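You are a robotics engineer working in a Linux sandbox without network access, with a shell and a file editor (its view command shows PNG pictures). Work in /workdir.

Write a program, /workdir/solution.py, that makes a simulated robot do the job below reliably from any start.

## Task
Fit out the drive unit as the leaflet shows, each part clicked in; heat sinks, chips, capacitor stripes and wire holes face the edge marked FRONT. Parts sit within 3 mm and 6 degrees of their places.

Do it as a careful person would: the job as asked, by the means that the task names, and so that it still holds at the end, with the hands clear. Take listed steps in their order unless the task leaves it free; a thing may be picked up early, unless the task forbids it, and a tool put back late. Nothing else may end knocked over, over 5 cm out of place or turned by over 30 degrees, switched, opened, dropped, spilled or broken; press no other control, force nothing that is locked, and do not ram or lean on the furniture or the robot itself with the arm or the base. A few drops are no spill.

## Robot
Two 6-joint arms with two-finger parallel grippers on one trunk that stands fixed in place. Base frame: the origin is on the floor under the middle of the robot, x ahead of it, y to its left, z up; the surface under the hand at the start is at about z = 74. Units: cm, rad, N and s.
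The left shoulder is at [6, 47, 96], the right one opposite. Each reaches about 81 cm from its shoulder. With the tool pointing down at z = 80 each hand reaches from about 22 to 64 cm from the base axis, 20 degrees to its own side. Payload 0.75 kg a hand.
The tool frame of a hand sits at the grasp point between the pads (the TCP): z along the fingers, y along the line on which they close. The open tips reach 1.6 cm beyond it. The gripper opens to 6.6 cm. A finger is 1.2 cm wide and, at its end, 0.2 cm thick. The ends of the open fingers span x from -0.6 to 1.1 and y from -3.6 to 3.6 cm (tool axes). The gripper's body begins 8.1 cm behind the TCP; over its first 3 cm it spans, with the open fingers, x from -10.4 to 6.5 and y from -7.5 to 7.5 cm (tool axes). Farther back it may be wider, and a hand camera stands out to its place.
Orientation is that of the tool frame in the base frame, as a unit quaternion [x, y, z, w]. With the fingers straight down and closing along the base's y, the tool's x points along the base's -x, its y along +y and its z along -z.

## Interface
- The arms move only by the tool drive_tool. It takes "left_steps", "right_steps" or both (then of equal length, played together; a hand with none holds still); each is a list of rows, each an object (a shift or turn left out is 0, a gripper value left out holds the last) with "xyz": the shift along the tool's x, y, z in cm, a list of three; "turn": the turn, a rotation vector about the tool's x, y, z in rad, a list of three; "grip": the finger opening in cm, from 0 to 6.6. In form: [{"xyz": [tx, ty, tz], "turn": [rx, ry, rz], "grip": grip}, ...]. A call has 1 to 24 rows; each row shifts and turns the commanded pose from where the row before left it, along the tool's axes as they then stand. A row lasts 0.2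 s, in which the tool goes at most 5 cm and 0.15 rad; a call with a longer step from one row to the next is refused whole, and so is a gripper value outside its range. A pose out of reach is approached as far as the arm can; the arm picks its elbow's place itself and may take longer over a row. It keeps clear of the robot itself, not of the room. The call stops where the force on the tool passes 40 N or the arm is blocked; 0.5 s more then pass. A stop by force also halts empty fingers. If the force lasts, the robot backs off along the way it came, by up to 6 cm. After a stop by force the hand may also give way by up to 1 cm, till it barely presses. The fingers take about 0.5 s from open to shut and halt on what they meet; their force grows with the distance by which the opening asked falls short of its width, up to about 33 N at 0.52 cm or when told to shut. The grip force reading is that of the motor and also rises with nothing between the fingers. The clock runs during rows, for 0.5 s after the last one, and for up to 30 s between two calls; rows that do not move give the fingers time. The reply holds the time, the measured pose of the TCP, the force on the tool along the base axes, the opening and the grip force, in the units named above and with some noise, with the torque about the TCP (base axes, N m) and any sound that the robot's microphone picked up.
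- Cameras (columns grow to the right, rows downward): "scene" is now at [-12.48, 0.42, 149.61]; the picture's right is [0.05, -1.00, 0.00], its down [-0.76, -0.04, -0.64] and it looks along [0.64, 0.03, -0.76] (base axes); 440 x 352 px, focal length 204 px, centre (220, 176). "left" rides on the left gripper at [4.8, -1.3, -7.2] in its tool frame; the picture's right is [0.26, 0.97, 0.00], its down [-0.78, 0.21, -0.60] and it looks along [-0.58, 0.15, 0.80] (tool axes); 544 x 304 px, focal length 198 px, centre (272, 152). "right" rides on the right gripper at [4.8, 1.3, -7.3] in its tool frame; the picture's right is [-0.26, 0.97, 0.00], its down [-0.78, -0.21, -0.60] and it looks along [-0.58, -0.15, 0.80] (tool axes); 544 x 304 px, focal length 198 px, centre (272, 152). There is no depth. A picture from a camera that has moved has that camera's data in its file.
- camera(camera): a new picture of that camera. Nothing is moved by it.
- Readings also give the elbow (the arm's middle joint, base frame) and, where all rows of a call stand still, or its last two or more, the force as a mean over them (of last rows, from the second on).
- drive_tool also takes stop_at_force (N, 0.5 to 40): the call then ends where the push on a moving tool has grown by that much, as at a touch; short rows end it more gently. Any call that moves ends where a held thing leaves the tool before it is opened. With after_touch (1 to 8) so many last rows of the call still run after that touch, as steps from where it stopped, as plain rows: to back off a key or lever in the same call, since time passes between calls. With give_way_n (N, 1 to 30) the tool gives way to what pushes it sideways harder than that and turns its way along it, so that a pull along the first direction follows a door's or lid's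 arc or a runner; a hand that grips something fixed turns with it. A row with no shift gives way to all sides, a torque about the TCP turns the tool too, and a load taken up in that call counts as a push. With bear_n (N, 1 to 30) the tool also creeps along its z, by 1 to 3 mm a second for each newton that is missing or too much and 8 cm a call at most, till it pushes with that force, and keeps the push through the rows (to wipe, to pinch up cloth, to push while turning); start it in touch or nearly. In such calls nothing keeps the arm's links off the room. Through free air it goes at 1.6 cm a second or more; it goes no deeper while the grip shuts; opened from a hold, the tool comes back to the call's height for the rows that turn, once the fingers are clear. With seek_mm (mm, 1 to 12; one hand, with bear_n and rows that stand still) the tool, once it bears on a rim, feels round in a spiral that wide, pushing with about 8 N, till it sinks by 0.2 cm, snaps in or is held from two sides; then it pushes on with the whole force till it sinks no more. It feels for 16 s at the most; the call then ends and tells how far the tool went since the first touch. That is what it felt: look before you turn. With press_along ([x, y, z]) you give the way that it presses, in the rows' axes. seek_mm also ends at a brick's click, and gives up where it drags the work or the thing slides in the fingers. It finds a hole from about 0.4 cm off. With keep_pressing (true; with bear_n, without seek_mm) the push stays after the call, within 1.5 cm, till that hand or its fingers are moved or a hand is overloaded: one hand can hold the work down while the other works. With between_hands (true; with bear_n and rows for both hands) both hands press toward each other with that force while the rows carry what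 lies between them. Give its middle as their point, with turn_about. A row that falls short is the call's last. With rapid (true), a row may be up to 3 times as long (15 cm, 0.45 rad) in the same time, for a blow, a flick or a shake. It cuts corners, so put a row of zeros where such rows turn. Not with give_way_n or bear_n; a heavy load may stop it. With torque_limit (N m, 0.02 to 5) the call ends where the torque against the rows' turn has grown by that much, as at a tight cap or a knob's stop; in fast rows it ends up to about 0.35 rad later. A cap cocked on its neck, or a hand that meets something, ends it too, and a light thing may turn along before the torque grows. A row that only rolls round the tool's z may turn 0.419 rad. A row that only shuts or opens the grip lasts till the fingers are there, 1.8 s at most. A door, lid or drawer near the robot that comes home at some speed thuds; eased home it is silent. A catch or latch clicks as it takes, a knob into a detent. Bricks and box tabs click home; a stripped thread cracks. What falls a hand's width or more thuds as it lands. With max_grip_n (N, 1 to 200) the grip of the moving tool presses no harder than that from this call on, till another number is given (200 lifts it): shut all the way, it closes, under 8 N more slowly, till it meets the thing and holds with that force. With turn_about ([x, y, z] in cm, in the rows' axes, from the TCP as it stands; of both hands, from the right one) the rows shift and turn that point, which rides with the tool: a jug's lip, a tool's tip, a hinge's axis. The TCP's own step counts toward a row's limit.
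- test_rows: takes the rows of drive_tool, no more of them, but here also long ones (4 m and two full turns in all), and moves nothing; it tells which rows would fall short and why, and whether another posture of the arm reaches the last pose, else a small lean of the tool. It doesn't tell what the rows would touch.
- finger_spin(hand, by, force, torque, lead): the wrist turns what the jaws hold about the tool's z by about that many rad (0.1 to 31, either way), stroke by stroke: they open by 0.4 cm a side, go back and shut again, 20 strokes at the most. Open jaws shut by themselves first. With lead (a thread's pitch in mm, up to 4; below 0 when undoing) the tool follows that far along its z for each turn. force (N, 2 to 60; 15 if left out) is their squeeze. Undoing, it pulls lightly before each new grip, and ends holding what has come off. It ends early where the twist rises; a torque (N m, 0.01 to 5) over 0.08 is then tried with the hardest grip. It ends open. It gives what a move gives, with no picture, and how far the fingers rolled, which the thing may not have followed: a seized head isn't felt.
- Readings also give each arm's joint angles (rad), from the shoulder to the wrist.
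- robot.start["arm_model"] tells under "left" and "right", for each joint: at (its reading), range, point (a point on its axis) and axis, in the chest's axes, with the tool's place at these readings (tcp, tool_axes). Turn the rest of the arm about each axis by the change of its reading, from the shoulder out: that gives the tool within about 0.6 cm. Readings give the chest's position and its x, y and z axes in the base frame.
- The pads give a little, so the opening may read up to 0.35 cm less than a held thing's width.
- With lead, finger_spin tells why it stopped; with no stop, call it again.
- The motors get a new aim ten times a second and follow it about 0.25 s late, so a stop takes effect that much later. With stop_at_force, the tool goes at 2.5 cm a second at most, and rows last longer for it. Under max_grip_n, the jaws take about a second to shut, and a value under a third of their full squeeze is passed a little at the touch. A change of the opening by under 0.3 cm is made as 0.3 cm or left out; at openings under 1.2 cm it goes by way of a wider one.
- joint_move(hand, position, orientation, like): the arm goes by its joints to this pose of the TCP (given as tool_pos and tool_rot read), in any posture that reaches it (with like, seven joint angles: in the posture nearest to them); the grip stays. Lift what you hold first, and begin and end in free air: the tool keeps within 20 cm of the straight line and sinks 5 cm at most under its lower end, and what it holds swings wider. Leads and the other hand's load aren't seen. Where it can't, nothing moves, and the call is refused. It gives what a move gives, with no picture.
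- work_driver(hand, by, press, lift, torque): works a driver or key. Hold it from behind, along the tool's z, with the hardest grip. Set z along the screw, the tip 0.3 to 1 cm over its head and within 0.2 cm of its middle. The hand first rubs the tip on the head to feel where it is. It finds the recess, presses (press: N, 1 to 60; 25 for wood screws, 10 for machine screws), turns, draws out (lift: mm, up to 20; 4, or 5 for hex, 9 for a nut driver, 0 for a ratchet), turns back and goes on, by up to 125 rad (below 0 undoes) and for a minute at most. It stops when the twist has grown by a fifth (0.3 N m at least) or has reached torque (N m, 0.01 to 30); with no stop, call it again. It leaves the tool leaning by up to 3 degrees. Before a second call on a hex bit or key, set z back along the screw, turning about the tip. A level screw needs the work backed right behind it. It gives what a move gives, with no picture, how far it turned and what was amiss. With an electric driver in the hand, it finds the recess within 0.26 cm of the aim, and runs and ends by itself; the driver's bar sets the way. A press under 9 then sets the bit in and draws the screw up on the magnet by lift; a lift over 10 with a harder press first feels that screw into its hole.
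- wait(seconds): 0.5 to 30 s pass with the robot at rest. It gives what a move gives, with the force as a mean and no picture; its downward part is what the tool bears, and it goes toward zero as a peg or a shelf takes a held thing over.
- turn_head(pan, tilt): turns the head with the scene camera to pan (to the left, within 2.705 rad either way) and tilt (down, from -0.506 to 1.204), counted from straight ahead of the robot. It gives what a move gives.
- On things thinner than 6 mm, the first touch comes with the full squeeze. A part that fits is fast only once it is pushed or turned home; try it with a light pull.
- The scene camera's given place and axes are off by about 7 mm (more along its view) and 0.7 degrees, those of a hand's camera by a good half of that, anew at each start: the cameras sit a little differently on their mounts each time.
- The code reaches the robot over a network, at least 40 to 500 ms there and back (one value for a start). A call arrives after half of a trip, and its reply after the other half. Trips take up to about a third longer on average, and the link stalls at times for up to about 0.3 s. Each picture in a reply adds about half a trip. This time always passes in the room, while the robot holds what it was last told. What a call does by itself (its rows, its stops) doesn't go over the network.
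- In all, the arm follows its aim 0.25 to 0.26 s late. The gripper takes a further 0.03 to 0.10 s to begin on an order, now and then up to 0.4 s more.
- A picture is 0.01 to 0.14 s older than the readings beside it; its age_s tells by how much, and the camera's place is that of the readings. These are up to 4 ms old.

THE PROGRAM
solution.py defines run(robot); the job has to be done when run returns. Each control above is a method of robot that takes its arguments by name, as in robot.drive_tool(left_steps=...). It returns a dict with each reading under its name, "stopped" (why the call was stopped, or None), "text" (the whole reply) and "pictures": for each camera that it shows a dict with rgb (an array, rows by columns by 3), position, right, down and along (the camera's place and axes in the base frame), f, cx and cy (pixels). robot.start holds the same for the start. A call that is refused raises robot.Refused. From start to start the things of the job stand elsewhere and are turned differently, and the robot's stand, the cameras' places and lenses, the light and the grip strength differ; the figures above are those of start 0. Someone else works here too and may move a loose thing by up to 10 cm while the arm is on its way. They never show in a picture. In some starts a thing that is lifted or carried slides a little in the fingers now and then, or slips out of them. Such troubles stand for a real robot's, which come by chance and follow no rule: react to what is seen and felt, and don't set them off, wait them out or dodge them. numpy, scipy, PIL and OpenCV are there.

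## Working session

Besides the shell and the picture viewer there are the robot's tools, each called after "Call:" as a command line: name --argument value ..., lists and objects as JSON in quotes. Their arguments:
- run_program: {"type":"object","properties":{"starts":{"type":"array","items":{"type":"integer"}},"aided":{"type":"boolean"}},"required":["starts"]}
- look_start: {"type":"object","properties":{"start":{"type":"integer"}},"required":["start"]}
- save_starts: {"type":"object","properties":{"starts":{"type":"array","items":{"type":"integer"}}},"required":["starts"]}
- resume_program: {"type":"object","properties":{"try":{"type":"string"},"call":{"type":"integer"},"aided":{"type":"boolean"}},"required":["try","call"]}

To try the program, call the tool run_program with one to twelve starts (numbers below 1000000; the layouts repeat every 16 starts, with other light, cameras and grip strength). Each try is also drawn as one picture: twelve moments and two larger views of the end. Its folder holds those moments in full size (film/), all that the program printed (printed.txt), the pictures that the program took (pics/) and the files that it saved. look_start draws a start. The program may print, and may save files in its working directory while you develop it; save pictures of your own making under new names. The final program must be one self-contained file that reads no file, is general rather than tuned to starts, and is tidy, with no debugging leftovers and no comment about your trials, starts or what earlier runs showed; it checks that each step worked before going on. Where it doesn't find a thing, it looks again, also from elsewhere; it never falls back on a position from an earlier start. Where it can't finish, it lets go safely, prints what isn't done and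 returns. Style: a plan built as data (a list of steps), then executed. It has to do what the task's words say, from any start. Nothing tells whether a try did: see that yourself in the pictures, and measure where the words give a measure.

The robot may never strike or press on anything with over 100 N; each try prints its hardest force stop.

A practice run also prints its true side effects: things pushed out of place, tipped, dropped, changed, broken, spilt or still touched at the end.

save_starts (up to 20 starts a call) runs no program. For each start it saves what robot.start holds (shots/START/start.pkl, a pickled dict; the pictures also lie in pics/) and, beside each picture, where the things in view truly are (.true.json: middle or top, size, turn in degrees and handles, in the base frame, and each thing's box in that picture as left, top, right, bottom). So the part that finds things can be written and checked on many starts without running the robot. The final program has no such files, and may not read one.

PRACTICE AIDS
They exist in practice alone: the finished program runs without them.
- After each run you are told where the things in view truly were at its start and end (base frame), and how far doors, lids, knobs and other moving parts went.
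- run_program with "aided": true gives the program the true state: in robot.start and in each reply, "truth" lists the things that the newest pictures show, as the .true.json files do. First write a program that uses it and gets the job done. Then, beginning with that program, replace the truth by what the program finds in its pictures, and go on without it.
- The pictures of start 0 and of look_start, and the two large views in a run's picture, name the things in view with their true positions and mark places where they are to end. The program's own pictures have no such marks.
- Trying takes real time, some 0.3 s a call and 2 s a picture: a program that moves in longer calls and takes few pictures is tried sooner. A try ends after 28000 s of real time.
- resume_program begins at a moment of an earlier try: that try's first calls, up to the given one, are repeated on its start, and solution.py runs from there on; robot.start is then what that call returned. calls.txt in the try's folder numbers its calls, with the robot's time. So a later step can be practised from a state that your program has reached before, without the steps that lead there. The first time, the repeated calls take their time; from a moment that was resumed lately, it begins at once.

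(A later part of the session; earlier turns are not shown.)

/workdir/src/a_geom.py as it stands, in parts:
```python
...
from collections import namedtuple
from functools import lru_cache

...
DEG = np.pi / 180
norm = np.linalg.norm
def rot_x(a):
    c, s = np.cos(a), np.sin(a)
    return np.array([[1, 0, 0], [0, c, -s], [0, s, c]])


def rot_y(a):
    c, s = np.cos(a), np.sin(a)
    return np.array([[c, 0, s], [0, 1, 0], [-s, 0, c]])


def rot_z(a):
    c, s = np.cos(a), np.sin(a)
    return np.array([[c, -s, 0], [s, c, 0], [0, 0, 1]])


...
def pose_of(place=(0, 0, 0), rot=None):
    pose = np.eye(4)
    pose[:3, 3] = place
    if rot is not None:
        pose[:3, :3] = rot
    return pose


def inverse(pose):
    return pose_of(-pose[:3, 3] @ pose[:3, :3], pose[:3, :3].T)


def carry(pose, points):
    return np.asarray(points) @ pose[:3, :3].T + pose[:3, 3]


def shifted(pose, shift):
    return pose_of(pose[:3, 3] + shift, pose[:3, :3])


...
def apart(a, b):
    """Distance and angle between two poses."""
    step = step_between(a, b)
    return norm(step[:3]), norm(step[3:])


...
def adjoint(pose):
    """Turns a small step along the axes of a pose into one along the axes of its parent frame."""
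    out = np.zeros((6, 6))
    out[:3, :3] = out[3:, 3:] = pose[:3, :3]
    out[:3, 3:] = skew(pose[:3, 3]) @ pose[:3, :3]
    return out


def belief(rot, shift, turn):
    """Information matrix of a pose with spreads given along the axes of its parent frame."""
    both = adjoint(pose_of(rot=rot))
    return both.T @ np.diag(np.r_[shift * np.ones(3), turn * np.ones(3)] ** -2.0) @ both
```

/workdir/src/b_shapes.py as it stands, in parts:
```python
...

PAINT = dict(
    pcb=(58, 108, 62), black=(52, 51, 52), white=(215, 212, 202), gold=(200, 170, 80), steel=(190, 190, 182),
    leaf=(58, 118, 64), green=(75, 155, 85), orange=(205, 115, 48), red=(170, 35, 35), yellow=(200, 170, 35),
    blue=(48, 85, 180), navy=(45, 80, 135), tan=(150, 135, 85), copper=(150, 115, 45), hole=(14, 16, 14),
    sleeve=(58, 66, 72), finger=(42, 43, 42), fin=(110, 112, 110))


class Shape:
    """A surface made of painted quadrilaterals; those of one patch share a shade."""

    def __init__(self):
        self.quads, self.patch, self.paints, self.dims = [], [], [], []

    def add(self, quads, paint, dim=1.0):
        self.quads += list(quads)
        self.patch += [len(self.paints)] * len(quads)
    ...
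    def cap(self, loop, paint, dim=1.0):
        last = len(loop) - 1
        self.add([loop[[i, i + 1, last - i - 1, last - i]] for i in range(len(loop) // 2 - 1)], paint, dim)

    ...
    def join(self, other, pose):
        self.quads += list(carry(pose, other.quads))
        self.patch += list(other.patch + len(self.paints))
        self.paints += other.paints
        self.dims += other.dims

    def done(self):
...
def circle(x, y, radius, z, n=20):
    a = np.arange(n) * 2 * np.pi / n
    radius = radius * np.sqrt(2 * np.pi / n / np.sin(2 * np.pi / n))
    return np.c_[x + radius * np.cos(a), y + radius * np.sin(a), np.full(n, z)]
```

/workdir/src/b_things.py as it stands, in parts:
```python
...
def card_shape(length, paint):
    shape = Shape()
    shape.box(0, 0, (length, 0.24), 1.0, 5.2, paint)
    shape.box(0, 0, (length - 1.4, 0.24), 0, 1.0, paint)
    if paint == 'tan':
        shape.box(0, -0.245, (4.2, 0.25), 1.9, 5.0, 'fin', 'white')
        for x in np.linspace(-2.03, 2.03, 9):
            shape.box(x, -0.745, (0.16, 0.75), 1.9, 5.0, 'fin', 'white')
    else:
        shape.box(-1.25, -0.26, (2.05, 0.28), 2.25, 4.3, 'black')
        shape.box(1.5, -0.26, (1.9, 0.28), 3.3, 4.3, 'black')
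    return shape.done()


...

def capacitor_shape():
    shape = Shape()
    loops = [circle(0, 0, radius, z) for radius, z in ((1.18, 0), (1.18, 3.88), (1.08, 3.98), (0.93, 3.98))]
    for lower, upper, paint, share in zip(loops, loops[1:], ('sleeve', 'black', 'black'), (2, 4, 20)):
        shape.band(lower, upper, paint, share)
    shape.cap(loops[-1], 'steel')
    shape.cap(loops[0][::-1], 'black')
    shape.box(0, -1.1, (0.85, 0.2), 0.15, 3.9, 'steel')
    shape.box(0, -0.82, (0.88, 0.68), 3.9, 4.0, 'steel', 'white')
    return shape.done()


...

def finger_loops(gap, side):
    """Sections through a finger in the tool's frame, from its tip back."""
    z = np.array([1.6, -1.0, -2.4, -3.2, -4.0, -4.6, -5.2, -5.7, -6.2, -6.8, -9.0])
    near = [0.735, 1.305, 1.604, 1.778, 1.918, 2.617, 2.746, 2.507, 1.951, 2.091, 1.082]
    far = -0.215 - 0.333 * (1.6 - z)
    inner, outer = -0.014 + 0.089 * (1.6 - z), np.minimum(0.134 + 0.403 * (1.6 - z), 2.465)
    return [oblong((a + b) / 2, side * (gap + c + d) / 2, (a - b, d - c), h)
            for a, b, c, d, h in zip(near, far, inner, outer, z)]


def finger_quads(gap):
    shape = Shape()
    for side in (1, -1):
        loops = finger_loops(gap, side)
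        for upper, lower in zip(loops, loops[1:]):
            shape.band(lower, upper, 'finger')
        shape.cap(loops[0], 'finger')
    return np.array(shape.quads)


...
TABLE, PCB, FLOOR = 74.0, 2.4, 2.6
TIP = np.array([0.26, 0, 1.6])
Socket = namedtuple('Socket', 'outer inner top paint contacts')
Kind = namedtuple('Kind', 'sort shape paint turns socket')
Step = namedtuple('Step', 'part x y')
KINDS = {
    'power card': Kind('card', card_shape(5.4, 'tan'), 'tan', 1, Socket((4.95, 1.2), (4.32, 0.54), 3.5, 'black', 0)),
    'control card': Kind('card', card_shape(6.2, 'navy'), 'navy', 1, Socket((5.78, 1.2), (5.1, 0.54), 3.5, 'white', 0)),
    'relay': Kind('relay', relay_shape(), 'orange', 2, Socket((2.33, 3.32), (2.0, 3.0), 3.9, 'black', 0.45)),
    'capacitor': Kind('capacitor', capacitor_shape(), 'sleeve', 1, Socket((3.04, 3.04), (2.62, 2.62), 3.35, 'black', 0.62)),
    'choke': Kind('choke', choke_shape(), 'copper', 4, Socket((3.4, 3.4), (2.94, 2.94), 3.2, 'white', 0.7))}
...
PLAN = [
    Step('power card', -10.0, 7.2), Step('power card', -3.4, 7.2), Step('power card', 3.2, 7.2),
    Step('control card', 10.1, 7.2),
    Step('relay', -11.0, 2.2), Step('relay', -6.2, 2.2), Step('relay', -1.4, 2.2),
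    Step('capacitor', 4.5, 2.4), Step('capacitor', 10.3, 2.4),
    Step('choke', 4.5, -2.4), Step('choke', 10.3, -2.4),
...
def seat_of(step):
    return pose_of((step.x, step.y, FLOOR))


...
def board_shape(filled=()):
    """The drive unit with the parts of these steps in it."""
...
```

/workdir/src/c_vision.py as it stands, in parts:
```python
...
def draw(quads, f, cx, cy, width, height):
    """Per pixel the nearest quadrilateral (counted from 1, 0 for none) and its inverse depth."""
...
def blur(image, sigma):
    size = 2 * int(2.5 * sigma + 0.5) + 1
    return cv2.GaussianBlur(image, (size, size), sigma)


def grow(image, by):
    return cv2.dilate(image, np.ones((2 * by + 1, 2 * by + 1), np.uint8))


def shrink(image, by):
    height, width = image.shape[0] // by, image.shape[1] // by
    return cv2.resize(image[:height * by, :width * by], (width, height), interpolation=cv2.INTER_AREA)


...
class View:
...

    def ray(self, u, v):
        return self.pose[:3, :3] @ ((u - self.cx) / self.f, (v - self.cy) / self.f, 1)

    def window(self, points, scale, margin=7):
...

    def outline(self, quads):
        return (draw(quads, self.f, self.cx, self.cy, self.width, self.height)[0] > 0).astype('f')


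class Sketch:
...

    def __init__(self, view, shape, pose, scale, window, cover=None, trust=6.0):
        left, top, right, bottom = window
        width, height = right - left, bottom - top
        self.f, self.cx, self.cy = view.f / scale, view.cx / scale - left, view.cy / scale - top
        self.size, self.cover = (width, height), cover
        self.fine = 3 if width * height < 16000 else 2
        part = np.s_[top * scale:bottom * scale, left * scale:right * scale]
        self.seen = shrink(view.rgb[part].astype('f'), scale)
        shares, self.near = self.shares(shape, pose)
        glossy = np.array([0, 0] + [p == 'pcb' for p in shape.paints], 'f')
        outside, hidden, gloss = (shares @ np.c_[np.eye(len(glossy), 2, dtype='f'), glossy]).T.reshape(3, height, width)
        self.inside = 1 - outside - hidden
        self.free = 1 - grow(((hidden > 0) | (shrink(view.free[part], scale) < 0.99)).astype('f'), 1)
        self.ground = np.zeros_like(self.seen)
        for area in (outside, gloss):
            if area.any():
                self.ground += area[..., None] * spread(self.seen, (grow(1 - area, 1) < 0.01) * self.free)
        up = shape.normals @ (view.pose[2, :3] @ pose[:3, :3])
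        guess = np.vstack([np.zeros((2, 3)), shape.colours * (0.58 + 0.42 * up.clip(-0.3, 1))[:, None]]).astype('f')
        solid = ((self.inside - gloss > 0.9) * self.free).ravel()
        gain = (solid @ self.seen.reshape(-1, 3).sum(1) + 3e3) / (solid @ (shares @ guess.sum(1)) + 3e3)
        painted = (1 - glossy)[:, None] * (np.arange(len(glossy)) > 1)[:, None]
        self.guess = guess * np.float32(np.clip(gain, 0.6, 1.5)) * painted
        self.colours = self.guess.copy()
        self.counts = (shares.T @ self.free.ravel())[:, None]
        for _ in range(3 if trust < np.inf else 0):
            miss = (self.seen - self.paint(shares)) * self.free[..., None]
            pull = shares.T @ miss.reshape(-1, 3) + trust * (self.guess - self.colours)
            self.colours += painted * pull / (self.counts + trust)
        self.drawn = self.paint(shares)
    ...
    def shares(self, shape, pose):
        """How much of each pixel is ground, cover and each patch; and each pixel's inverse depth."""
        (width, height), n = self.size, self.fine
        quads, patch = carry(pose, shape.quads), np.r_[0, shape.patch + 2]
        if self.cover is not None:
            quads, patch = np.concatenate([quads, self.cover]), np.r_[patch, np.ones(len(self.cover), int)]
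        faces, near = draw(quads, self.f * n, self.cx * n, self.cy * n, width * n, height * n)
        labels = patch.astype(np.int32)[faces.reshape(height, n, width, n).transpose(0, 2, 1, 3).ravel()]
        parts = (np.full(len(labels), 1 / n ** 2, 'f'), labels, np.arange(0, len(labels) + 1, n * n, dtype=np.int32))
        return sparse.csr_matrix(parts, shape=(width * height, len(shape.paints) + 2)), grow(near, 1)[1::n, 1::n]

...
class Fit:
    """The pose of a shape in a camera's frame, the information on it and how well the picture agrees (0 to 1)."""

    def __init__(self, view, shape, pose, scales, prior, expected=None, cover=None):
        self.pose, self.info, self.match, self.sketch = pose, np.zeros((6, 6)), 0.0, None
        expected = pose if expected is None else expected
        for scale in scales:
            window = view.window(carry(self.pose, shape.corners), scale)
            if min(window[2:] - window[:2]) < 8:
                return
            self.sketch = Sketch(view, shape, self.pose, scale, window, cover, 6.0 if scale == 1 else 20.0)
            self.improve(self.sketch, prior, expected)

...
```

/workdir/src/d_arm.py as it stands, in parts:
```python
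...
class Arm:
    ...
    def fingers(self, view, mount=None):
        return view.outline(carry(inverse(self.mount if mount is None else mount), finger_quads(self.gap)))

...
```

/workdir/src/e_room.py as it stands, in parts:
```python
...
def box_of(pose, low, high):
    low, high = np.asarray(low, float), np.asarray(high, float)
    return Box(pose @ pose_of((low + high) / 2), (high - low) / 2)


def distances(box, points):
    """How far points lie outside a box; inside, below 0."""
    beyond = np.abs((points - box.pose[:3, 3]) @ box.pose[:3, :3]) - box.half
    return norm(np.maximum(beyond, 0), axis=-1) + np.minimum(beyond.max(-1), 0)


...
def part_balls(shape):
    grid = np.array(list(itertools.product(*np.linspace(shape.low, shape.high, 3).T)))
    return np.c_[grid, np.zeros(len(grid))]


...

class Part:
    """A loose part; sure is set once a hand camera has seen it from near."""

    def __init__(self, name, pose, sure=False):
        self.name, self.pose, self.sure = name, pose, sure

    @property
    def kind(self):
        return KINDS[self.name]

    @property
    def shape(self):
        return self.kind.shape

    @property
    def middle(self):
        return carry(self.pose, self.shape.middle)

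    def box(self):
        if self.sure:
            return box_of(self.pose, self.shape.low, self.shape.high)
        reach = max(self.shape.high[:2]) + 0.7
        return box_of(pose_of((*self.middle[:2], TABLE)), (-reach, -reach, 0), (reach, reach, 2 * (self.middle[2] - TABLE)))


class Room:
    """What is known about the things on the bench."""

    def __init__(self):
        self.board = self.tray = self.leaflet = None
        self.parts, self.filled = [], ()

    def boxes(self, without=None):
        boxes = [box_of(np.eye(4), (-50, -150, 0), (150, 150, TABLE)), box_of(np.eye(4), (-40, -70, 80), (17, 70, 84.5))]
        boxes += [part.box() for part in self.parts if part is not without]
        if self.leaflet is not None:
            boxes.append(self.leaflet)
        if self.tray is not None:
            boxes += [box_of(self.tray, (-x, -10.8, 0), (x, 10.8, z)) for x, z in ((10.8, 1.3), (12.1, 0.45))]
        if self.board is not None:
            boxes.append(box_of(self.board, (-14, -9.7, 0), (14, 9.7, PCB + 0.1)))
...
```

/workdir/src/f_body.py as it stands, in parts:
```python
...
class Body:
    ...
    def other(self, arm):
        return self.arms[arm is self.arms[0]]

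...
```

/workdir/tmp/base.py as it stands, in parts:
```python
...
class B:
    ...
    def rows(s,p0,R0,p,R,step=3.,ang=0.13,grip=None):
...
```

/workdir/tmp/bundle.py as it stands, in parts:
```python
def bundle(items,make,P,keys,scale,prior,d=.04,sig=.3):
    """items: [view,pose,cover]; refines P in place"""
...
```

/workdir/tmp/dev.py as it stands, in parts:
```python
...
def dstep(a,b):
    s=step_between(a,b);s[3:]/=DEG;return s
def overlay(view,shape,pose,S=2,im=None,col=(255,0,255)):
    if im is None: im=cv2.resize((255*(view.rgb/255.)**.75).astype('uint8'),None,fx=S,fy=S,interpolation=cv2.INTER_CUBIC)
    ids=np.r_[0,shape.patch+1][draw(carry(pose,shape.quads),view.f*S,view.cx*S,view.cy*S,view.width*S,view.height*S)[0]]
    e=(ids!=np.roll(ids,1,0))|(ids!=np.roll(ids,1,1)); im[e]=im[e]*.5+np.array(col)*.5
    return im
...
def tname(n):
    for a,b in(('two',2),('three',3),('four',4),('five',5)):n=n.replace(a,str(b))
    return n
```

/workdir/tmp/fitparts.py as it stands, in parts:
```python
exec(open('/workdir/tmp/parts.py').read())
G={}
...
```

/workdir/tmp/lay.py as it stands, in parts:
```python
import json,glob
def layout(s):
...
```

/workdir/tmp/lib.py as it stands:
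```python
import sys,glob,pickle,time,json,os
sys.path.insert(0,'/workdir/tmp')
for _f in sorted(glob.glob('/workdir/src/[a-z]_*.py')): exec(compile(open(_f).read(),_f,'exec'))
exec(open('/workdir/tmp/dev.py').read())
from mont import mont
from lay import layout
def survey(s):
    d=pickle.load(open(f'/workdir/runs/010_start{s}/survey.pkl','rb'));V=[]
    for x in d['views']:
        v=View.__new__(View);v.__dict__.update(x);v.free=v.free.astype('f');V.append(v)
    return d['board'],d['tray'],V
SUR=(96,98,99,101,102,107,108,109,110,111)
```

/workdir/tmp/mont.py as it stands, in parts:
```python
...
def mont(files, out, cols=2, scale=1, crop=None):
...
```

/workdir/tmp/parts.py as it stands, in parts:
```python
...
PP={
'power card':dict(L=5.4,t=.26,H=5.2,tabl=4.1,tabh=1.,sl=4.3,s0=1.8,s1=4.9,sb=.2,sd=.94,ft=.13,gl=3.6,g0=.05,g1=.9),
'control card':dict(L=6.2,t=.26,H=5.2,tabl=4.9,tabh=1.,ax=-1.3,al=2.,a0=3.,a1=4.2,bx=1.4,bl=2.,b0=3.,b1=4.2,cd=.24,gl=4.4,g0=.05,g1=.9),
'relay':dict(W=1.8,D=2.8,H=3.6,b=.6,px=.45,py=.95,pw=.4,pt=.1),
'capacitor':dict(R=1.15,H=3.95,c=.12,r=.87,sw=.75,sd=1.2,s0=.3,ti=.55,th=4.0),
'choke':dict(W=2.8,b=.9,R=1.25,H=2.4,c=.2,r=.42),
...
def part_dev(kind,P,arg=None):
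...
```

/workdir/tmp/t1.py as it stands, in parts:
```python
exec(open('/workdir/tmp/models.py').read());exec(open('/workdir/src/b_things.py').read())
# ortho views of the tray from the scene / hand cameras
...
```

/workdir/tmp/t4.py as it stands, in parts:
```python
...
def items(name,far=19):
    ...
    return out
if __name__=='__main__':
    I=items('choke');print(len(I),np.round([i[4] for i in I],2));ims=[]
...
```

View /workdir/tmp/a.png

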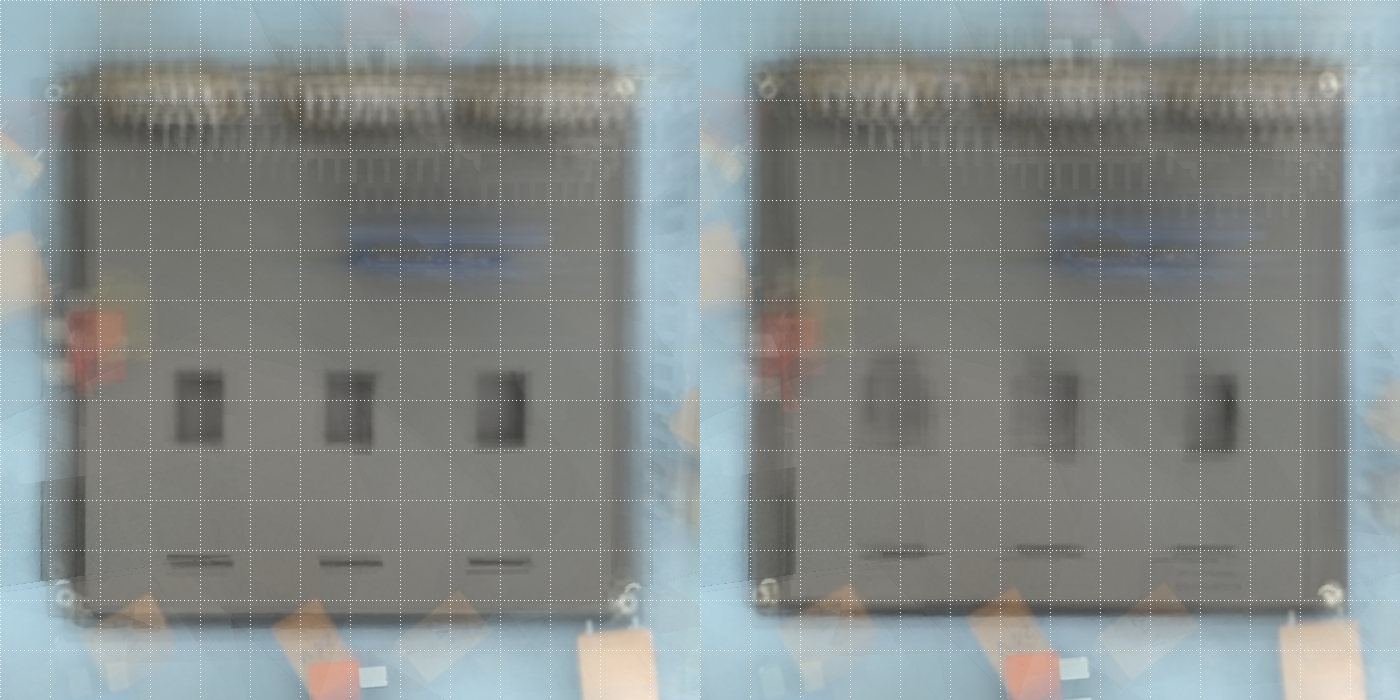

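```bash
cd /workdir
python3 - <<'E'
import re
p='/workdir/src/b_shapes.py';s=open(p).read()
a=s.index('PAINT = dict(');b=s.index('class Shape')
s=s[:a]+'''PAINT = dict(
    mat=(94, 118, 127), pcb=(60, 104, 62), black=(58, 59, 56), white=(200, 198, 182), gold=(190, 160, 75),
    steel=(170, 172, 153), leaf=(58, 112, 62), green=(78, 140, 80), orange=(200, 116, 52), red=(162, 51, 42),
    yellow=(192, 165, 42), blue=(48, 82, 138), navy=(56, 78, 116), tan=(132, 120, 82), copper=(150, 115, 48),
    hole=(20, 19, 16), sleeve=(54, 70, 76), fin=(80, 81, 76))


'''+s[b:]
open(p,'w').write(s)
p='/workdir/src/b_things.py';s=open(p).read()
s=s.replace("'finger')","'black')")
s=s.replace('''def finger_loops''','''def tray_shape():
    shape = Shape()
    shape.box(0, 0, (21.2, 21.6), 0, 1.3, 'black')
    for side in (-1, 1):
        shape.box(11.25 * side, 0, (1.3, 21.6), 0, 0.4, 'black')
        for y in (-10.2, 10.2):
            shape.cap(circle(11.2 * side, y, 0.35, 0.55, 8), 'steel')
    return shape.done()


def finger_loops''')
s=s.replace("TIP = np.array([0.26, 0, 1.6])\n","TIP = np.array([0.26, 0, 1.6])\nTRAY = tray_shape()\n")
open(p,'w').write(s)
p='/workdir/src/c_vision.py';s=open(p).read()
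s=s.replace('''    def outline(self, quads):
        return (draw(quads, self.f, self.cx, self.cy, self.width, self.height)[0] > 0).astype('f')
''','''    def draw(self, quads):
        return draw(quads, self.f, self.cx, self.cy, self.width, self.height)

    def without(self, hidden):
        """This view with more of it hidden."""
        view = copy(self)
        view.free = self.free * (1 - grow(hidden.astype('f'), 1))
        return view
''')
s=s.replace('''    def ray(self, u, v):
        return self.pose[:3, :3] @ ((u - self.cx) / self.f, (v - self.cy) / self.f, 1)
''','''    def places(self, pixels, height):
        """Where the rays through picture places meet a level plane."""
        flat = (np.asarray(pixels) - (self.cx, self.cy)) / self.f
        rays = flat @ self.pose[:3, :2].T + self.pose[:3, 2]
        return self.pose[:3, 3] + rays * (height - self.pose[2, 3]) / np.minimum(rays[..., 2:], -1e-3)
''')
s=s.replace("window, cover=None, trust=6.0)","window, trust=6.0)").replace("self.size, self.cover = (width, height), cover","self.size = width, height")
s=s.replace('''        glossy = np.array([0, 0] + [p == 'pcb' for p in shape.paints], 'f')
        outside, hidden, gloss = (shares @ np.c_[np.eye(len(glossy), 2, dtype='f'), glossy]).T.reshape(3, height, width)
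        self.inside = 1 - outside - hidden
        self.free = 1 - grow(((hidden > 0) | (shrink(view.free[part], scale) < 0.99)).astype('f'), 1)
''','''        glossy = np.array([0] + [p == 'pcb' for p in shape.paints], 'f')
        outside, gloss = (shares @ np.c_[np.eye(len(glossy), 1, dtype='f'), glossy]).T.reshape(2, height, width)
        self.inside = 1 - outside
        self.free = 1 - grow((shrink(view.free[part], scale) < 0.99).astype('f'), 1)
''')
s=s.replace("np.zeros((2, 3)), shape.colours","np.zeros(3), shape.colours").replace("np.arange(len(glossy)) > 1","np.arange(len(glossy)) > 0")
s=s.replace('''        """How much of each pixel is ground, cover and each patch; and each pixel's inverse depth."""''','''        """How much of each pixel is ground and each patch; and each pixel's inverse depth."""''')
s=s.replace('''shape.patch + 2]
        if self.cover is not None:
            quads, patch = np.concatenate([quads, self.cover]), np.r_[patch, np.ones(len(self.cover), int)]
''','''shape.patch + 1]
''').replace("len(shape.paints) + 2","len(shape.paints) + 1")
s=s.replace(", expected=None, cover=None)",", expected=None)").replace("window, cover, ","window, ").replace(", cover=None)",")")
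open(p,'w').write(s)
p='/workdir/src/a_geom.py';s=open(p).read()
s=s.replace("from functools","from copy import copy\nfrom functools");open(p,'w').write(s)
p='/workdir/src/d_arm.py';s=open(p).read()
s=s.replace("        return view.outline(carry(inverse(self.mount if mount is None else mount), finger_quads(self.gap)))",
"        quads = carry(inverse(self.mount if mount is None else mount), finger_quads(self.gap))\n        return (view.draw(quads)[0] > 0).astype('f')");open(p,'w').write(s)
p='/workdir/src/e_room.py';s=open(p).read()
s=s[:s.index('class Part')]+'''class Part:
    """A loose part with its pose and the information on that pose."""

    def __init__(self, name, pose, info):
        self.name, self.pose, self.info = name, pose, info
        self.kind, self.shape = KINDS[name], KINDS[name].shape

    @property
    def middle(self):
        return carry(self.pose, self.shape.middle)


class Room:
    """What is known about the things on the bench."""

    def __init__(self):
        self.board = self.tray = None
        self.leaflet, self.parts, self.filled = [], [], ()

    def supports(self, without=None):
        """Boxes for what a part can lie on."""
        boxes = [BENCH]
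        if self.tray is not None:
            boxes += [box_of(self.tray, (-x, -10.8, 0), (x, 10.8, z)) for x, z in ((10.6, 1.3), (11.9, 0.4))]
        if self.board is not None:
            boxes.append(box_of(self.board, (-13.9, -9.65, 0), (13.9, 9.65, PCB)))
            for step in PLAN:
                kind, seat = KINDS[step.part], self.board @ seat_of(step)
                x, y = np.array(kind.socket.outer) / 2
                boxes.append(box_of(seat, (-x, -y, -0.2), (x, y, kind.socket.top - FLOOR)))
                if step in self.filled and step is not without:
                    boxes.append(box_of(seat, kind.shape.low, kind.shape.high))
        return boxes

    def boxes(self, without=None):
        loose = [box_of(part.pose, part.shape.low, part.shape.high) for part in self.parts if part is not without]
        return [STAND] + self.leaflet + self.supports(without) + loose

    def heights(self, places):
        """The height of the support at each place."""
        tops = np.full(len(places), TABLE)
        for box in self.supports():
            over = (np.abs((places - box.pose[:3, 3]) @ box.pose[:3, :2]) < box.half[:2]).all(1)
            tops = np.maximum(tops, over * (box.pose[2, 3] + box.half[2]))
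        return tops

    def shape(self, without=None):
        shape = Shape()
        shape.join(board_shape(self.filled), self.board)
        if self.tray is not None:
            shape.join(TRAY, self.tray)
        for part in self.parts:
            if part is not without:
                shape.join(part.shape, part.pose)
        return shape.done()


'''
s=s.replace('''def distances(box''','''BENCH = box_of(np.eye(4), (-50, -150, 0), (150, 150, TABLE))
STAND = box_of(np.eye(4), (-40, -70, 80), (17, 70, 84.5))
CLUTTER = box_of(np.eye(4), (-50, -150, 0), (150, 150, TABLE + 4))


def distances(box''')
open(p,'w').write(s)
E
cat > src/e_scan.py <<'E'
# ---------------------------------------------------------------- telling things by their colours

# How much darker and brighter than its paint a surface may look, as logarithms.
SHADES = dict(mat=(-0.42, 0.3), steel=(-0.7, 0.3), white=(-0.55, 0.3), fin=(-1.2, 0.5), sleeve=(-0.6, 0.12),
              hole=(-1, 0.5), tan=(-1.0, 0.2), copper=(-0.9, 0.25), black=(-0.8, 0.25), navy=(-0.7, 0.35))
FACES = [np.eye(3), rot_x(np.pi), rot_x(np.pi / 2), rot_y(np.pi / 2), rot_x(-np.pi / 2), rot_y(-np.pi / 2)]
Blob = namedtuple('Blob', 'place pixel names whole')


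def tones_of(rgb):
    return np.log(np.asarray(rgb, 'f') + 12) @ np.array([[1, -0.5, 1 / 3], [-1, -0.5, 1 / 3], [0, 1, 1 / 3]], 'f')


def misfit(tones, paint):
    """How unlike a paint each pixel is, from 0 to 5."""
    u, v, light = tones_of(PAINT[paint])
    vivid, (darkest, brightest) = np.hypot(u, v), SHADES.get(paint, (-0.7, 0.2))
    axes = np.array([[u, v, 0], [-v, u, 0], [0, 0, vivid]]) / vivid / [[0.05 + 0.2 * vivid], [0.035 + 0.07 * vivid], [0.1]]
    off = np.abs(cv2.transform(tones, np.c_[axes, -axes @ (u, v, light + (darkest + brightest) / 2)]))
    off[..., 2] = (off[..., 2] - 5 * (brightest - darkest)).clip(0)
    return np.minimum(cv2.transform(off * off, np.full((1, 3), 0.5)), 5)


def opened(mask, size):
    return cv2.morphologyEx(mask.astype(np.uint8), cv2.MORPH_OPEN, np.ones((size, size), np.uint8))


def islands(mask, least=1):
    """The pixel places of each connected area, the largest first."""
    _, labels, stats, _ = cv2.connectedComponentsWithStats(mask.astype(np.uint8))
    order = 1 + np.argsort(-stats[1:, cv2.CC_STAT_AREA])
    return [np.argwhere(labels == i)[:, ::-1] + 0.5 for i in order if stats[i, cv2.CC_STAT_AREA] >= least]


def hull_of(pixels, like):
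    return cv2.fillConvexPoly(np.zeros(like.shape, np.uint8), cv2.convexHull(pixels.astype(np.int32)), 1)


def rests_of(kind):
    """The ways a part can lie."""
    if kind.sort == 'capacitor':
        return FACES[:2] + [FACES[2] @ rot_z(roll) for roll in np.arange(6) * np.pi / 3]
    return FACES[:{1: 6, 2: 4, 4: 3}[kind.turns]]


class Scan:
    """A view read against what is known of the room."""

    def __init__(self, view, room):
        self.view, self.room = view, room
        rgb = blur(view.rgb.astype('f'), 0.5)
        red, green, blue = (few := rgb[::3, ::3].reshape(-1, 3)).T
        bluish = few[(blue > 1.15 * red) & (blue < 2 * red) & (green > 1.08 * red) & (blue > green) & (blue > 70)]
        tones = tones_of(rgb * np.float32(PAINT['mat'] / np.median(np.vstack([bluish, [PAINT['mat']] * 300]), 0)))
        self.misfits = {paint: misfit(tones, paint) for paint in PAINT}
        patches = islands(opened(self.misfits['mat'] < 1, 5), 300)
        self.mat = hull_of(np.vstack(patches + [np.zeros((0 if patches else 1, 2))]), view.free)
        self.known = self.near = self.ground = None

    def expect(self, without=None):
        """Works out how unlike the known things and the mat each pixel is."""
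        view, shape = self.view, self.room.shape(without)
        faces, self.near = view.draw(carry(inverse(view.pose), shape.quads))
        paints = np.r_[0, np.array([list(PAINT).index(p) for p in shape.paints])[shape.patch]][faces]
        self.ground = np.full(faces.shape, 5, 'f')
        for i in np.flatnonzero(np.bincount(paints.ravel())):
            np.minimum(self.ground, self.misfits[list(PAINT)[i]], self.ground, where=grow(np.uint8(paints == i), 2) > 0)
        self.known = self.mat | (faces > 0)
        for box in self.room.leaflet + [STAND]:
            outline = Shape()
            outline.box(0, 0, 2 * box.half[:2], -box.half[2], box.half[2], 'white')
            self.known &= view.draw(carry(inverse(view.pose) @ box.pose, outline.quads))[1] <= self.near
        self.ground[self.known == 0] = 1.5

    def blobs(self):
        """The spots that nothing known accounts for."""
        view = self.view
        self.expect()
        usable = self.known * (view.free > 0)
        likest = np.min([self.misfits[paint] for paint in {kind.paint for kind in KINDS.values()} | {'black', 'steel'}], 0)
        odd = (self.ground > likest + 2) * usable
        edge = grow(np.pad(1 - usable[1:-1, 1:-1], 1, constant_values=1), 3)
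        odd = cv2.morphologyEx(odd, cv2.MORPH_CLOSE, np.ones((3, 3)))
        blobs = []
        for pixels in islands(opened(odd, 3), 9):
            pixel = pixels.mean(0)
            place = view.places(pixel, TABLE + 1.5)
            place = view.places(pixel, self.room.heights(place[None])[0] + 1.5)
            u, v = pixels.T.astype(int)
            each = (carry(inverse(view.pose), place)[2] / view.f) ** 2
            areas = {name: (self.misfits[kind.paint][v, u] < 2).sum() * each for name, kind in KINDS.items()}
            names = [name for name in KINDS if areas[name] > max(0.25 * max(areas.values()), 0.2)]
            if len(u) * each > 1.2:
                blobs.append(Blob(place, pixel, names or ['capacitor'], not edge[v, u].any()))
        return blobs

    def gains(self, shape, pose):
        """Per visible pixel of a shape at a pose, how much better it accounts for the colour; and its whole area."""
        view, pose = self.view, inverse(self.view.pose) @ pose
        left, top, right, bottom = view.window(carry(pose, shape.corners), 1, 1)
        faces, near = draw(carry(pose, shape.quads), view.f, view.cx - left, view.cy - top, right - left, bottom - top)
        window = np.s_[top:bottom, left:right]
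        v, u = np.nonzero((near > self.near[window] / 1.02) * view.free[window])
        paints = np.array(shape.paints)[shape.patch[faces[v, u] - 1]]
        gains = self.ground[window][v, u]
        for paint in set(shape.paints):
            gains -= (paints == paint) * self.misfits[paint][window][v, u]
        return gains, np.count_nonzero(faces)

    def guesses(self, name, pixel):
        """Rough poses of a part near a pixel, each with its score."""
        view, kind = self.view, KINDS[name]
        shape, camera = kind.shape, inverse(view.pose)
        around = circle(0, 0, 1.2, 0, 6) + view.places(pixel, TABLE + 2)
        levels = set(self.room.heights(around).round(1))
        levels |= {TABLE + 0.4} if TABLE + 1.3 in levels else set()
        size = view.f * norm(shape.high - shape.low) / carry(camera, around[0])[2]
        scale = max(1, round(size / 26))
        reach, half = 8, int(0.7 * size / scale) + 1
        paints = sorted(set(shape.paints))
        maps = [shrink(cv2.getRectSubPix((self.ground - self.misfits[paint]) * view.free, (2 * scale * (half + reach),) * 2,
                                         tuple(pixel - 0.5)), scale) for paint in paints]
        stamps = np.vstack([np.zeros(len(paints)), np.array(shape.paints)[shape.patch, None] == paints]).astype('f')
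        centre = (np.array([view.cx, view.cy]) - pixel) / scale + half
        found = []
        for level, rest, yaw in itertools.product(levels, rests_of(kind), np.arange(0, 360, 15) * DEG):
            if abs(rest[2, 2]) > 0.5 and yaw > 2 * np.pi / kind.turns - 0.01:
                continue
            rot, height = rot_z(yaw) @ rest, level - ((shape.quads - shape.middle) @ rest[2]).min()
            pose = pose_of(view.places(pixel, height) - rot @ shape.middle, rot)
            faces = draw(carry(camera @ pose, shape.quads), view.f / scale, *centre, 2 * half, 2 * half)[0]
            _, score, _, at = cv2.minMaxLoc(cv2.matchTemplate(np.dstack(maps), stamps[faces], cv2.TM_CCORR))
            place = view.places(pixel + scale * (np.array(at) - reach), height)
            found.append((score * scale ** 2, self.lying(name, pose_of(place - rot @ shape.middle, rot))))
        return found

    def lying(self, name, pose):
        """A part at a rough pose; it may lean where its support is uneven."""
        shape = KINDS[name].shape
        uneven = np.ptp(self.room.heights(carry(pose, 1.2 * (part_balls(shape)[:, :3] - shape.middle) + shape.middle))) > 0.1
        lean = 0.2 if uneven else 0.008
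        if KINDS[name].sort == 'card':
            lean = 0.03 if pose[2, 2] > 0.9 else 0.2
        info = belief(pose[:3, :3], (0.6, 0.6, 0.5 if uneven else 0.15), (lean, lean, 0.2))
        about = adjoint(pose_of(-shape.middle))
        return Part(name, pose, about.T @ info @ about)

    def refine(self, part):
        """A part fitted to this view, with its score."""
        view = self.view
        pose = inverse(view.pose) @ part.pose
        near = grow(view.draw(carry(pose, part.shape.quads))[1], 3)
        fit = Fit(view.without((near > 0) & (self.near > 1.02 * near)), part.shape, pose, (2, 2, 1, 1, 1), part.info)
        part = Part(part.name, view.pose @ fit.pose, part.info + fit.info)
        gains, area = self.gains(part.shape, part.pose)
        part.match, part.gain, part.shown = fit.match, gains.sum() / (len(gains) + 20), len(gains) / (area + 1)
        return gains.sum() * (1 + 0.4 * fit.match), part

    def recognise(self, names, pixel):
        """The parts that may lie at a pixel with their scores, the likeliest first."""
        rough = sorted((guess for name in names for guess in self.guesses(name, pixel)), key=lambda guess: -guess[0])
        chosen = []
        for score, part in rough:
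            if len(chosen) == 7 or score < 0.7 * rough[0][0]:
                break
            if all(part.name != other.name or apart(part.pose, other.pose)[1] > 0.4
                   or abs(part.middle[2] - other.middle[2]) > 0.3 for other in chosen):
                chosen.append(part)
        return sorted(map(self.refine, chosen), key=lambda found: -found[0])


E
cat > tmp/t5.py <<'E'
exec(open('/workdir/tmp/lib.py').read())
ims=[];N=0;bad=0;T0=time.process_time();rows=[]
for s in (SUR if len(sys.argv)<2 else map(int,sys.argv[1].split(','))):
    b,t,V=survey(s);R=Room();R.board=b;R.tray=shifted(t,(.3,0,0));TH={}
    for v in V:
        for x in v.truth:TH[x['name'],tuple(x['centre'])]=x
    for x in TH.values():
        if x['name']=='leaflet':R.leaflet=[box_of(pose_of((*x['centre'][:2],74),rot_z((x['yaw']+90)*DEG))@pose_of((-9.65,0,0),rot_y(25*DEG)),(-.7,-22,-3),(20,22,30))]
    for i,v in enumerate(V[1:]):
        sc=Scan(v,R)
        for bl in sc.blobs():
            d=bl.place-v.pose[:3,3]
            if not bl.whole or norm(d)>24 or -d[2]/norm(d)<.7:continue
            F=sc.recognise(bl.names,bl.pixel);x=min(TH.values(),key=lambda x:norm(x['centre']-bl.place))
            if not F:print(s,i,'none',bl.names,x['name']);continue
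            p=F[0][1];yaw=(np.arctan2(p.pose[1,0],p.pose[0,0])/DEG-x['yaw']+180/p.kind.turns)%(360/p.kind.turns)-180/p.kind.turns;tilt=np.arccos(p.pose[2,2])/DEG
            e=carry(p.pose,p.shape.middle*(0,0,1))-x['centre'];N+=1
            riv=[f[0] for f in F[1:] if f[1].name!=p.name or min(apart(f[1].pose@pose_of(rot=rot_z(2*np.pi*k/p.kind.turns)),p.pose)[1] for k in range(4))>.2]
            ok=p.name==tname(x['name']) and norm(e)<.6 and abs(tilt-x['tilt'])<6 and (x['tilt']>10 or abs(yaw)<4)
            rows.append((p.kind.sort,ok,p.gain,p.match,yaw*(x['tilt']<10),*e,riv[0]/F[0][0] if riv else 0))
            if not ok:
                bad+=1;print(len(ims),s,i,p.name,'|',x['name'],e,'yaw %.1f tilt %.0f/%d gain %.1f match %.2f'%(yaw,tilt,x['tilt'],p.gain,p.match),np.round([F[0][0]]+riv[:1]))
                ims.append(cv2.getRectSubPix(overlay(v,p.shape,inverse(v.pose)@p.pose),(220,220),tuple(bl.pixel*2)))
print(N,bad,time.process_time()-T0)
for k in sorted({r[0] for r in rows}):
    a=np.array([r[2:] for r in rows if r[0]==k and r[1]])
    if len(a):print(k,len(a),'gain',a[:,0].min().round(1),a[:,0].mean().round(1),'match',a[:,1].min().round(2),a[:,1].mean().round(2),'mean',a[:,2:6].mean(0),'sd',a[:,2:6].std(0),'rival',np.sort(a[:,6])[-3:])
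if ims:mont(ims[:32],'tmp/a.png',8,1)
E
python3 tmp/t5.py 96,101,109
```

```text
0 96 1 power card | power card [0.62 0.24 1.36] yaw 179.5 tilt 172/2 gain 2.5 match 0.87 [3537. 3503.]
1 96 2 power card | power card [ 0.61  0.14 -0.28] yaw -0.9 tilt 3/2 gain 1.8 match 0.90 [4629. 4060.]
2 96 3 power card | power card [0.65 0.21 1.23] yaw -180.0 tilt 171/2 gain 3.0 match 0.93 [3614. 3540.]
3 96 4 power card | power card [ 0.66  0.14 -0.3 ] yaw -0.8 tilt 3/2 gain 2.2 match 0.94 [3961. 2184.]
96 10 none ['capacitor'] red fuse
4 96 11 red fuse | red fuse [ 0.53  0.32 -0.44] yaw -1.2 tilt 90/90 gain 4.4 match 0.91 [7760. 6079.]
5 96 12 capacitor | capacitor [-0.38 -0.21  0.53] yaw 1.9 tilt 0/0 gain 2.5 match 0.92 [3853. 3223.]
6 96 16 5-way terminal block | five-way terminal block [-0.18 -0.13 -0.26] yaw 179.7 tilt 179/0 gain 3.6 match 0.79 [7504. 7432.]
96 17 none ['2-way terminal block', '3-way terminal block', '4-way terminal block', '5-way terminal block'] three-way terminal block
7 96 20 3-way terminal block | three-way terminal block [-0.07  0.43 -0.32] yaw 76.2 tilt 90/0 gain 3.0 match 0.90 [2691. 2661.]
8 101 2 power card | power card [ 0.62 -0.22 -0.03] yaw 0.9 tilt 2/2 gain 2.1 match 0.92 [6287. 2345.]
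9 101 3 control card | control card [0.25 0.04 1.66] yaw 171.0 tilt 83/1 gain 2.0 match 0.91 [1128. 1096.]
10 101 4 power card | power card [ 0.68 -0.06 -0.15] yaw 0.2 tilt 2/2 gain 2.0 match 0.92 [8599. 5505.]
11 101 4 power card | power card [0.59 0.07 0.22] yaw 2.6 tilt 4/2 gain 1.7 match 0.86 [3156. 2254.]
12 101 6 power card | power card [ 0.63 -0.    0.22] yaw 1.3 tilt 3/2 gain 2.0 match 0.89 [5798. 4244.]
13 101 12 capacitor | capacitor [0.15 0.16 0.87] yaw 1.1 tilt 0/0 gain 3.3 match 0.88 [5308. 3730.]
14 101 13 capacitor | capacitor [0.19 0.31 0.68] yaw -0.5 tilt 0/0 gain 3.3 match 0.89 [8435. 7052.]
15 101 13 3-way terminal block | three-way terminal block [ 0.56  0.24 -0.15] yaw 175.1 tilt 90/0 gain 3.5 match 0.86 [2825. 2815.]
16 101 14 3-way terminal block | three-way terminal block [ 0.63  0.14 -0.01] yaw 170.3 tilt 90/0 gain 3.6 match 0.85 [4701. 4697.]
17 101 15 capacitor | capacitor [0.07 0.31 0.68] yaw -2.1 tilt 0/0 gain 3.4 match 0.90 [5039. 3674.]
18 101 16 capacitor | capacitor [ 0.23 -0.06  0.22] yaw -5.7 tilt 1/0 gain 3.7 match 0.91 [4609. 4169.]
101 16 none ['capacitor'] capacitor
19 101 17 capacitor | capacitor [ 0.12 -0.05  0.68] yaw -1.3 tilt 0/0 gain 2.9 match 0.90 [3880. 3447.]
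20 101 18 3-way terminal block | three-way terminal block [ 0.34 -0.05  0.08] yaw -179.6 tilt 180/0 gain 3.9 match 0.74 [11916. 11901.]
21 101 18 capacitor | capacitor [ 0.2  -0.11  0.57] yaw -0.8 tilt 1/0 gain 3.0 match 0.87 [7152. 6519.]
101 18 none ['capacitor'] capacitor
22 101 19 2-way terminal block | two-way terminal block [ 0.43  0.37 -0.06] yaw -1.3 tilt 180/0 gain 3.4 match 0.85 [2105. 2069.]
23 101 20 capacitor | capacitor [ 0.42 -0.05  0.67] yaw 0.6 tilt 2/0 gain 4.0 match 0.90 [13453. 12377.]
101 23 none ['capacitor'] drive unit
101 23 none ['power card', 'choke'] choke
109 4 none ['capacitor'] relay
24 109 7 power card | power card [ 0.78  0.08 -0.36] yaw -0.5 tilt 2/2 gain 2.2 match 0.93 [3080. 1683.]
25 109 8 power card | power card [ 0.67  0.12 -0.2 ] yaw -0.6 tilt 3/2 gain 2.1 match 0.95 [3976. 3205.]
26 109 9 power card | power card [ 0.73  0.11 -0.27] yaw -0.5 tilt 4/2 gain 2.5 match 0.95 [3681. 3409.]
27 109 10 power card | power card [ 0.71  0.12 -0.21] yaw -0.8 tilt 3/2 gain 1.8 match 0.81 [5114. 4597.]
28 109 11 power card | power card [ 0.63  0.05 -0.16] yaw -0.8 tilt 4/2 gain 2.4 match 0.92 [3526. 3287.]
29 109 13 capacitor | capacitor [-0.52  4.18 -1.07] yaw -63.7 tilt 83/0 gain 0.7 match 0.47 [561. 274.]
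30 109 14 capacitor | capacitor [ 0.02 -0.03  0.6 ] yaw 1.4 tilt 1/0 gain 3.1 match 0.89 [4050. 3568.]
31 109 16 capacitor | capacitor [-0.16  3.12 -0.01] yaw 19.6 tilt 66/0 gain 2.1 match 0.69 [1598. 1365.]
109 18 none ['capacitor'] choke
102 32 77.10624389300001
block 11 gain 3.6 3.8 match 0.69 0.84 mean [-0.17  0.19  0.12  0.13] sd [0.32 0.2  0.08 0.08] rival [0.96 0.97 0.98]
capacitor 5 gain 2.9 3.3 match 0.88 0.92 mean [ 0.08 -0.08 -0.02  0.41] sd [1.75 0.16 0.04 0.12] rival [0.89 0.9  0.93]
card 15 gain 2.0 2.7 match 0.79 0.91 mean [-0.08  0.4   0.02 -0.04] sd [0.66 0.12 0.14 0.19] rival [0.97 0.99 1.  ]
choke 14 gain 2.4 2.9 match 0.58 0.7 mean [ 0.07  0.06 -0.07 -0.13] sd [0.41 0.17 0.21 0.14] rival [0.8  0.81 0.85]
fuse 17 gain 2.9 4.0 match 0.79 0.91 mean [ 0.    0.23 -0.08 -0.18] sd [0.   0.06 0.24 0.13] rival [0.65 0.79 0.81]
relay 8 gain 3.3 3.7 match 0.81 0.87 mean [-0.47  0.19  0.04  0.11] sd [0.4  0.16 0.12 0.2 ] rival [0.94 0.95 0.96]
```

View /workdir/tmp/a.png

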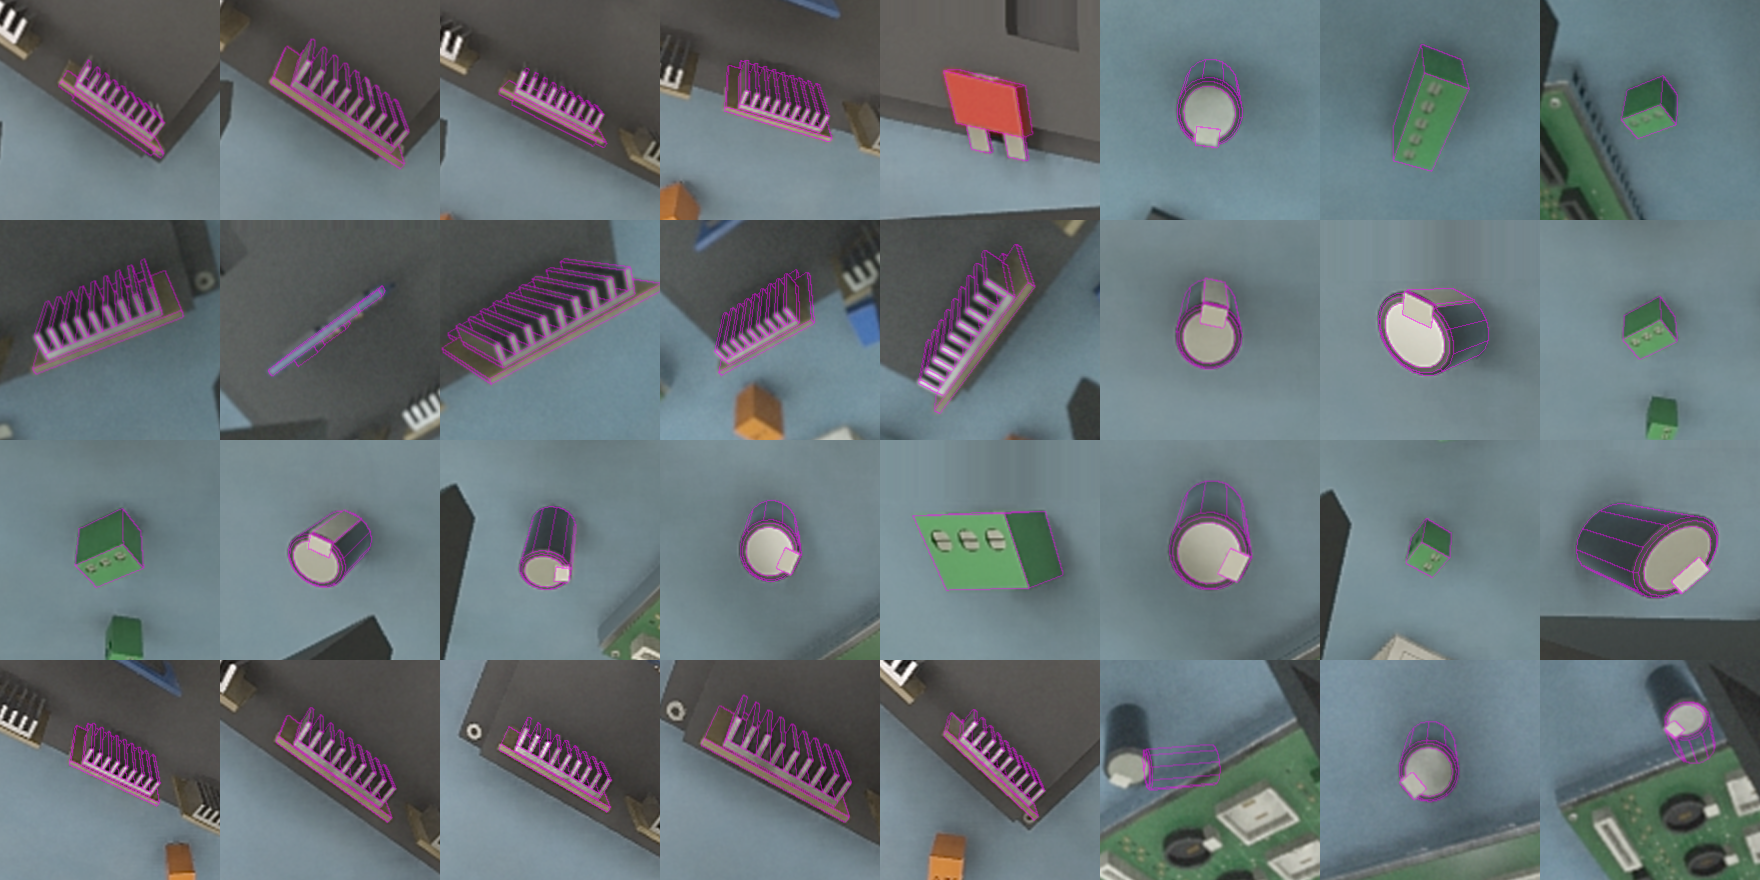

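```bash
cd /workdir && python3 - <<'E'
import sys;sys.path.insert(0,'tmp')
from lay import layout
print({t['name']:t['size'] for s in range(16) for t in layout(s)})
E
cat > tmp/t6.py <<'E'
src=open('/workdir/tmp/t4.py').read();exec(src[:src.index('if __name')])
s=open('tmp/parts.py').read();exec(s[s.index('PP={'):])
for name in('capacitor','choke','relay'):
    I=items(name,22);P=PP[name]
    if name=='capacitor':P.update(R=1.23,r=.97,sd=1.26,H=3.98,th=4.)
    keys=dict(capacitor='R c r sw sd s0 ti',choke='W b R c r',relay='W D')[name].split()
    for it in range(8):
        S=part_dev(name,P)
        for i in I:
            F=Fit(i[0],S,i[1],(1,1),np.diag([.3,.3,.01,.01,.01,.05])**0*np.diag(np.array([.3,.3,.01,.01,.01,.05])**-2),i[2]);i[1]=F.pose;i[4]=F.match
        sd,m=bundle([(i[0],i[1],None) for i in I],lambda P:part_dev(name,P),P,keys,1,np.diag(np.array([.3,.3,.01,.01,.01,.05])**-2),d=.04*(-1)**it,sig=.1)
    e=np.array([dstep(i[2],i[1]) for i in I]);print(name,len(I),P,np.mean([i[4] for i in I]),e.mean(0),e.std(0))
E
python3 tmp/t6.py
```

```text
{'drive unit': [28.0, 19.4, 3.9], 'power card': [5.4, 1.2, 5.2], 'control card': [6.2, 0.5, 5.2], 'relay': [1.8, 2.8, 3.6], 'capacitor': [2.5, 2.5, 4.0], 'choke': [2.8, 2.8, 2.4], 'blue fuse': [2.9, 0.9, 3.3], 'red fuse': [2.9, 0.9, 3.3], 'three-way terminal block': [2.5, 1.8, 2.6], 'five-way terminal block': [4.0, 1.8, 2.6], 'two-way terminal block': [1.7, 1.8, 2.6], 'yellow fuse': [2.9, 0.9, 3.3], 'four-way terminal block': [3.2, 1.8, 2.6]}Traceback (most recent call last):
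  File "/workdir/tmp/t6.py", line 11, in <module>
    sd,m=bundle([(i[0],i[1],None) for i in I],lambda P:part_dev(name,P),P,keys,1,np.diag(np.array([.3,.3,.01,.01,.01,.05])**-2),d=.04*(-1)**it,sig=.1)
         ~~~~~~^^^^^^^^^^^^^^^^^^^^^^^^^^^^^^^^^^^^^^^^^^^^^^^^^^^^^^^^^^^^^^^^^^^^^^^^^^^^^^^^^^^^^^^^^^^^^^^^^^^^^^^^^^^^^^^^^^^^^^^^^^^^^^^^^^^^^^^
  File "<string>", line 5, in bundle
  File "/workdir/src/c_vision.py", line 130, in __init__
    for _ in range(3 if trust < np.inf else 0):
                        ^^^^^^^^^^^^^^
TypeError: '<' not supported between instances of 'NoneType' and 'float'
```

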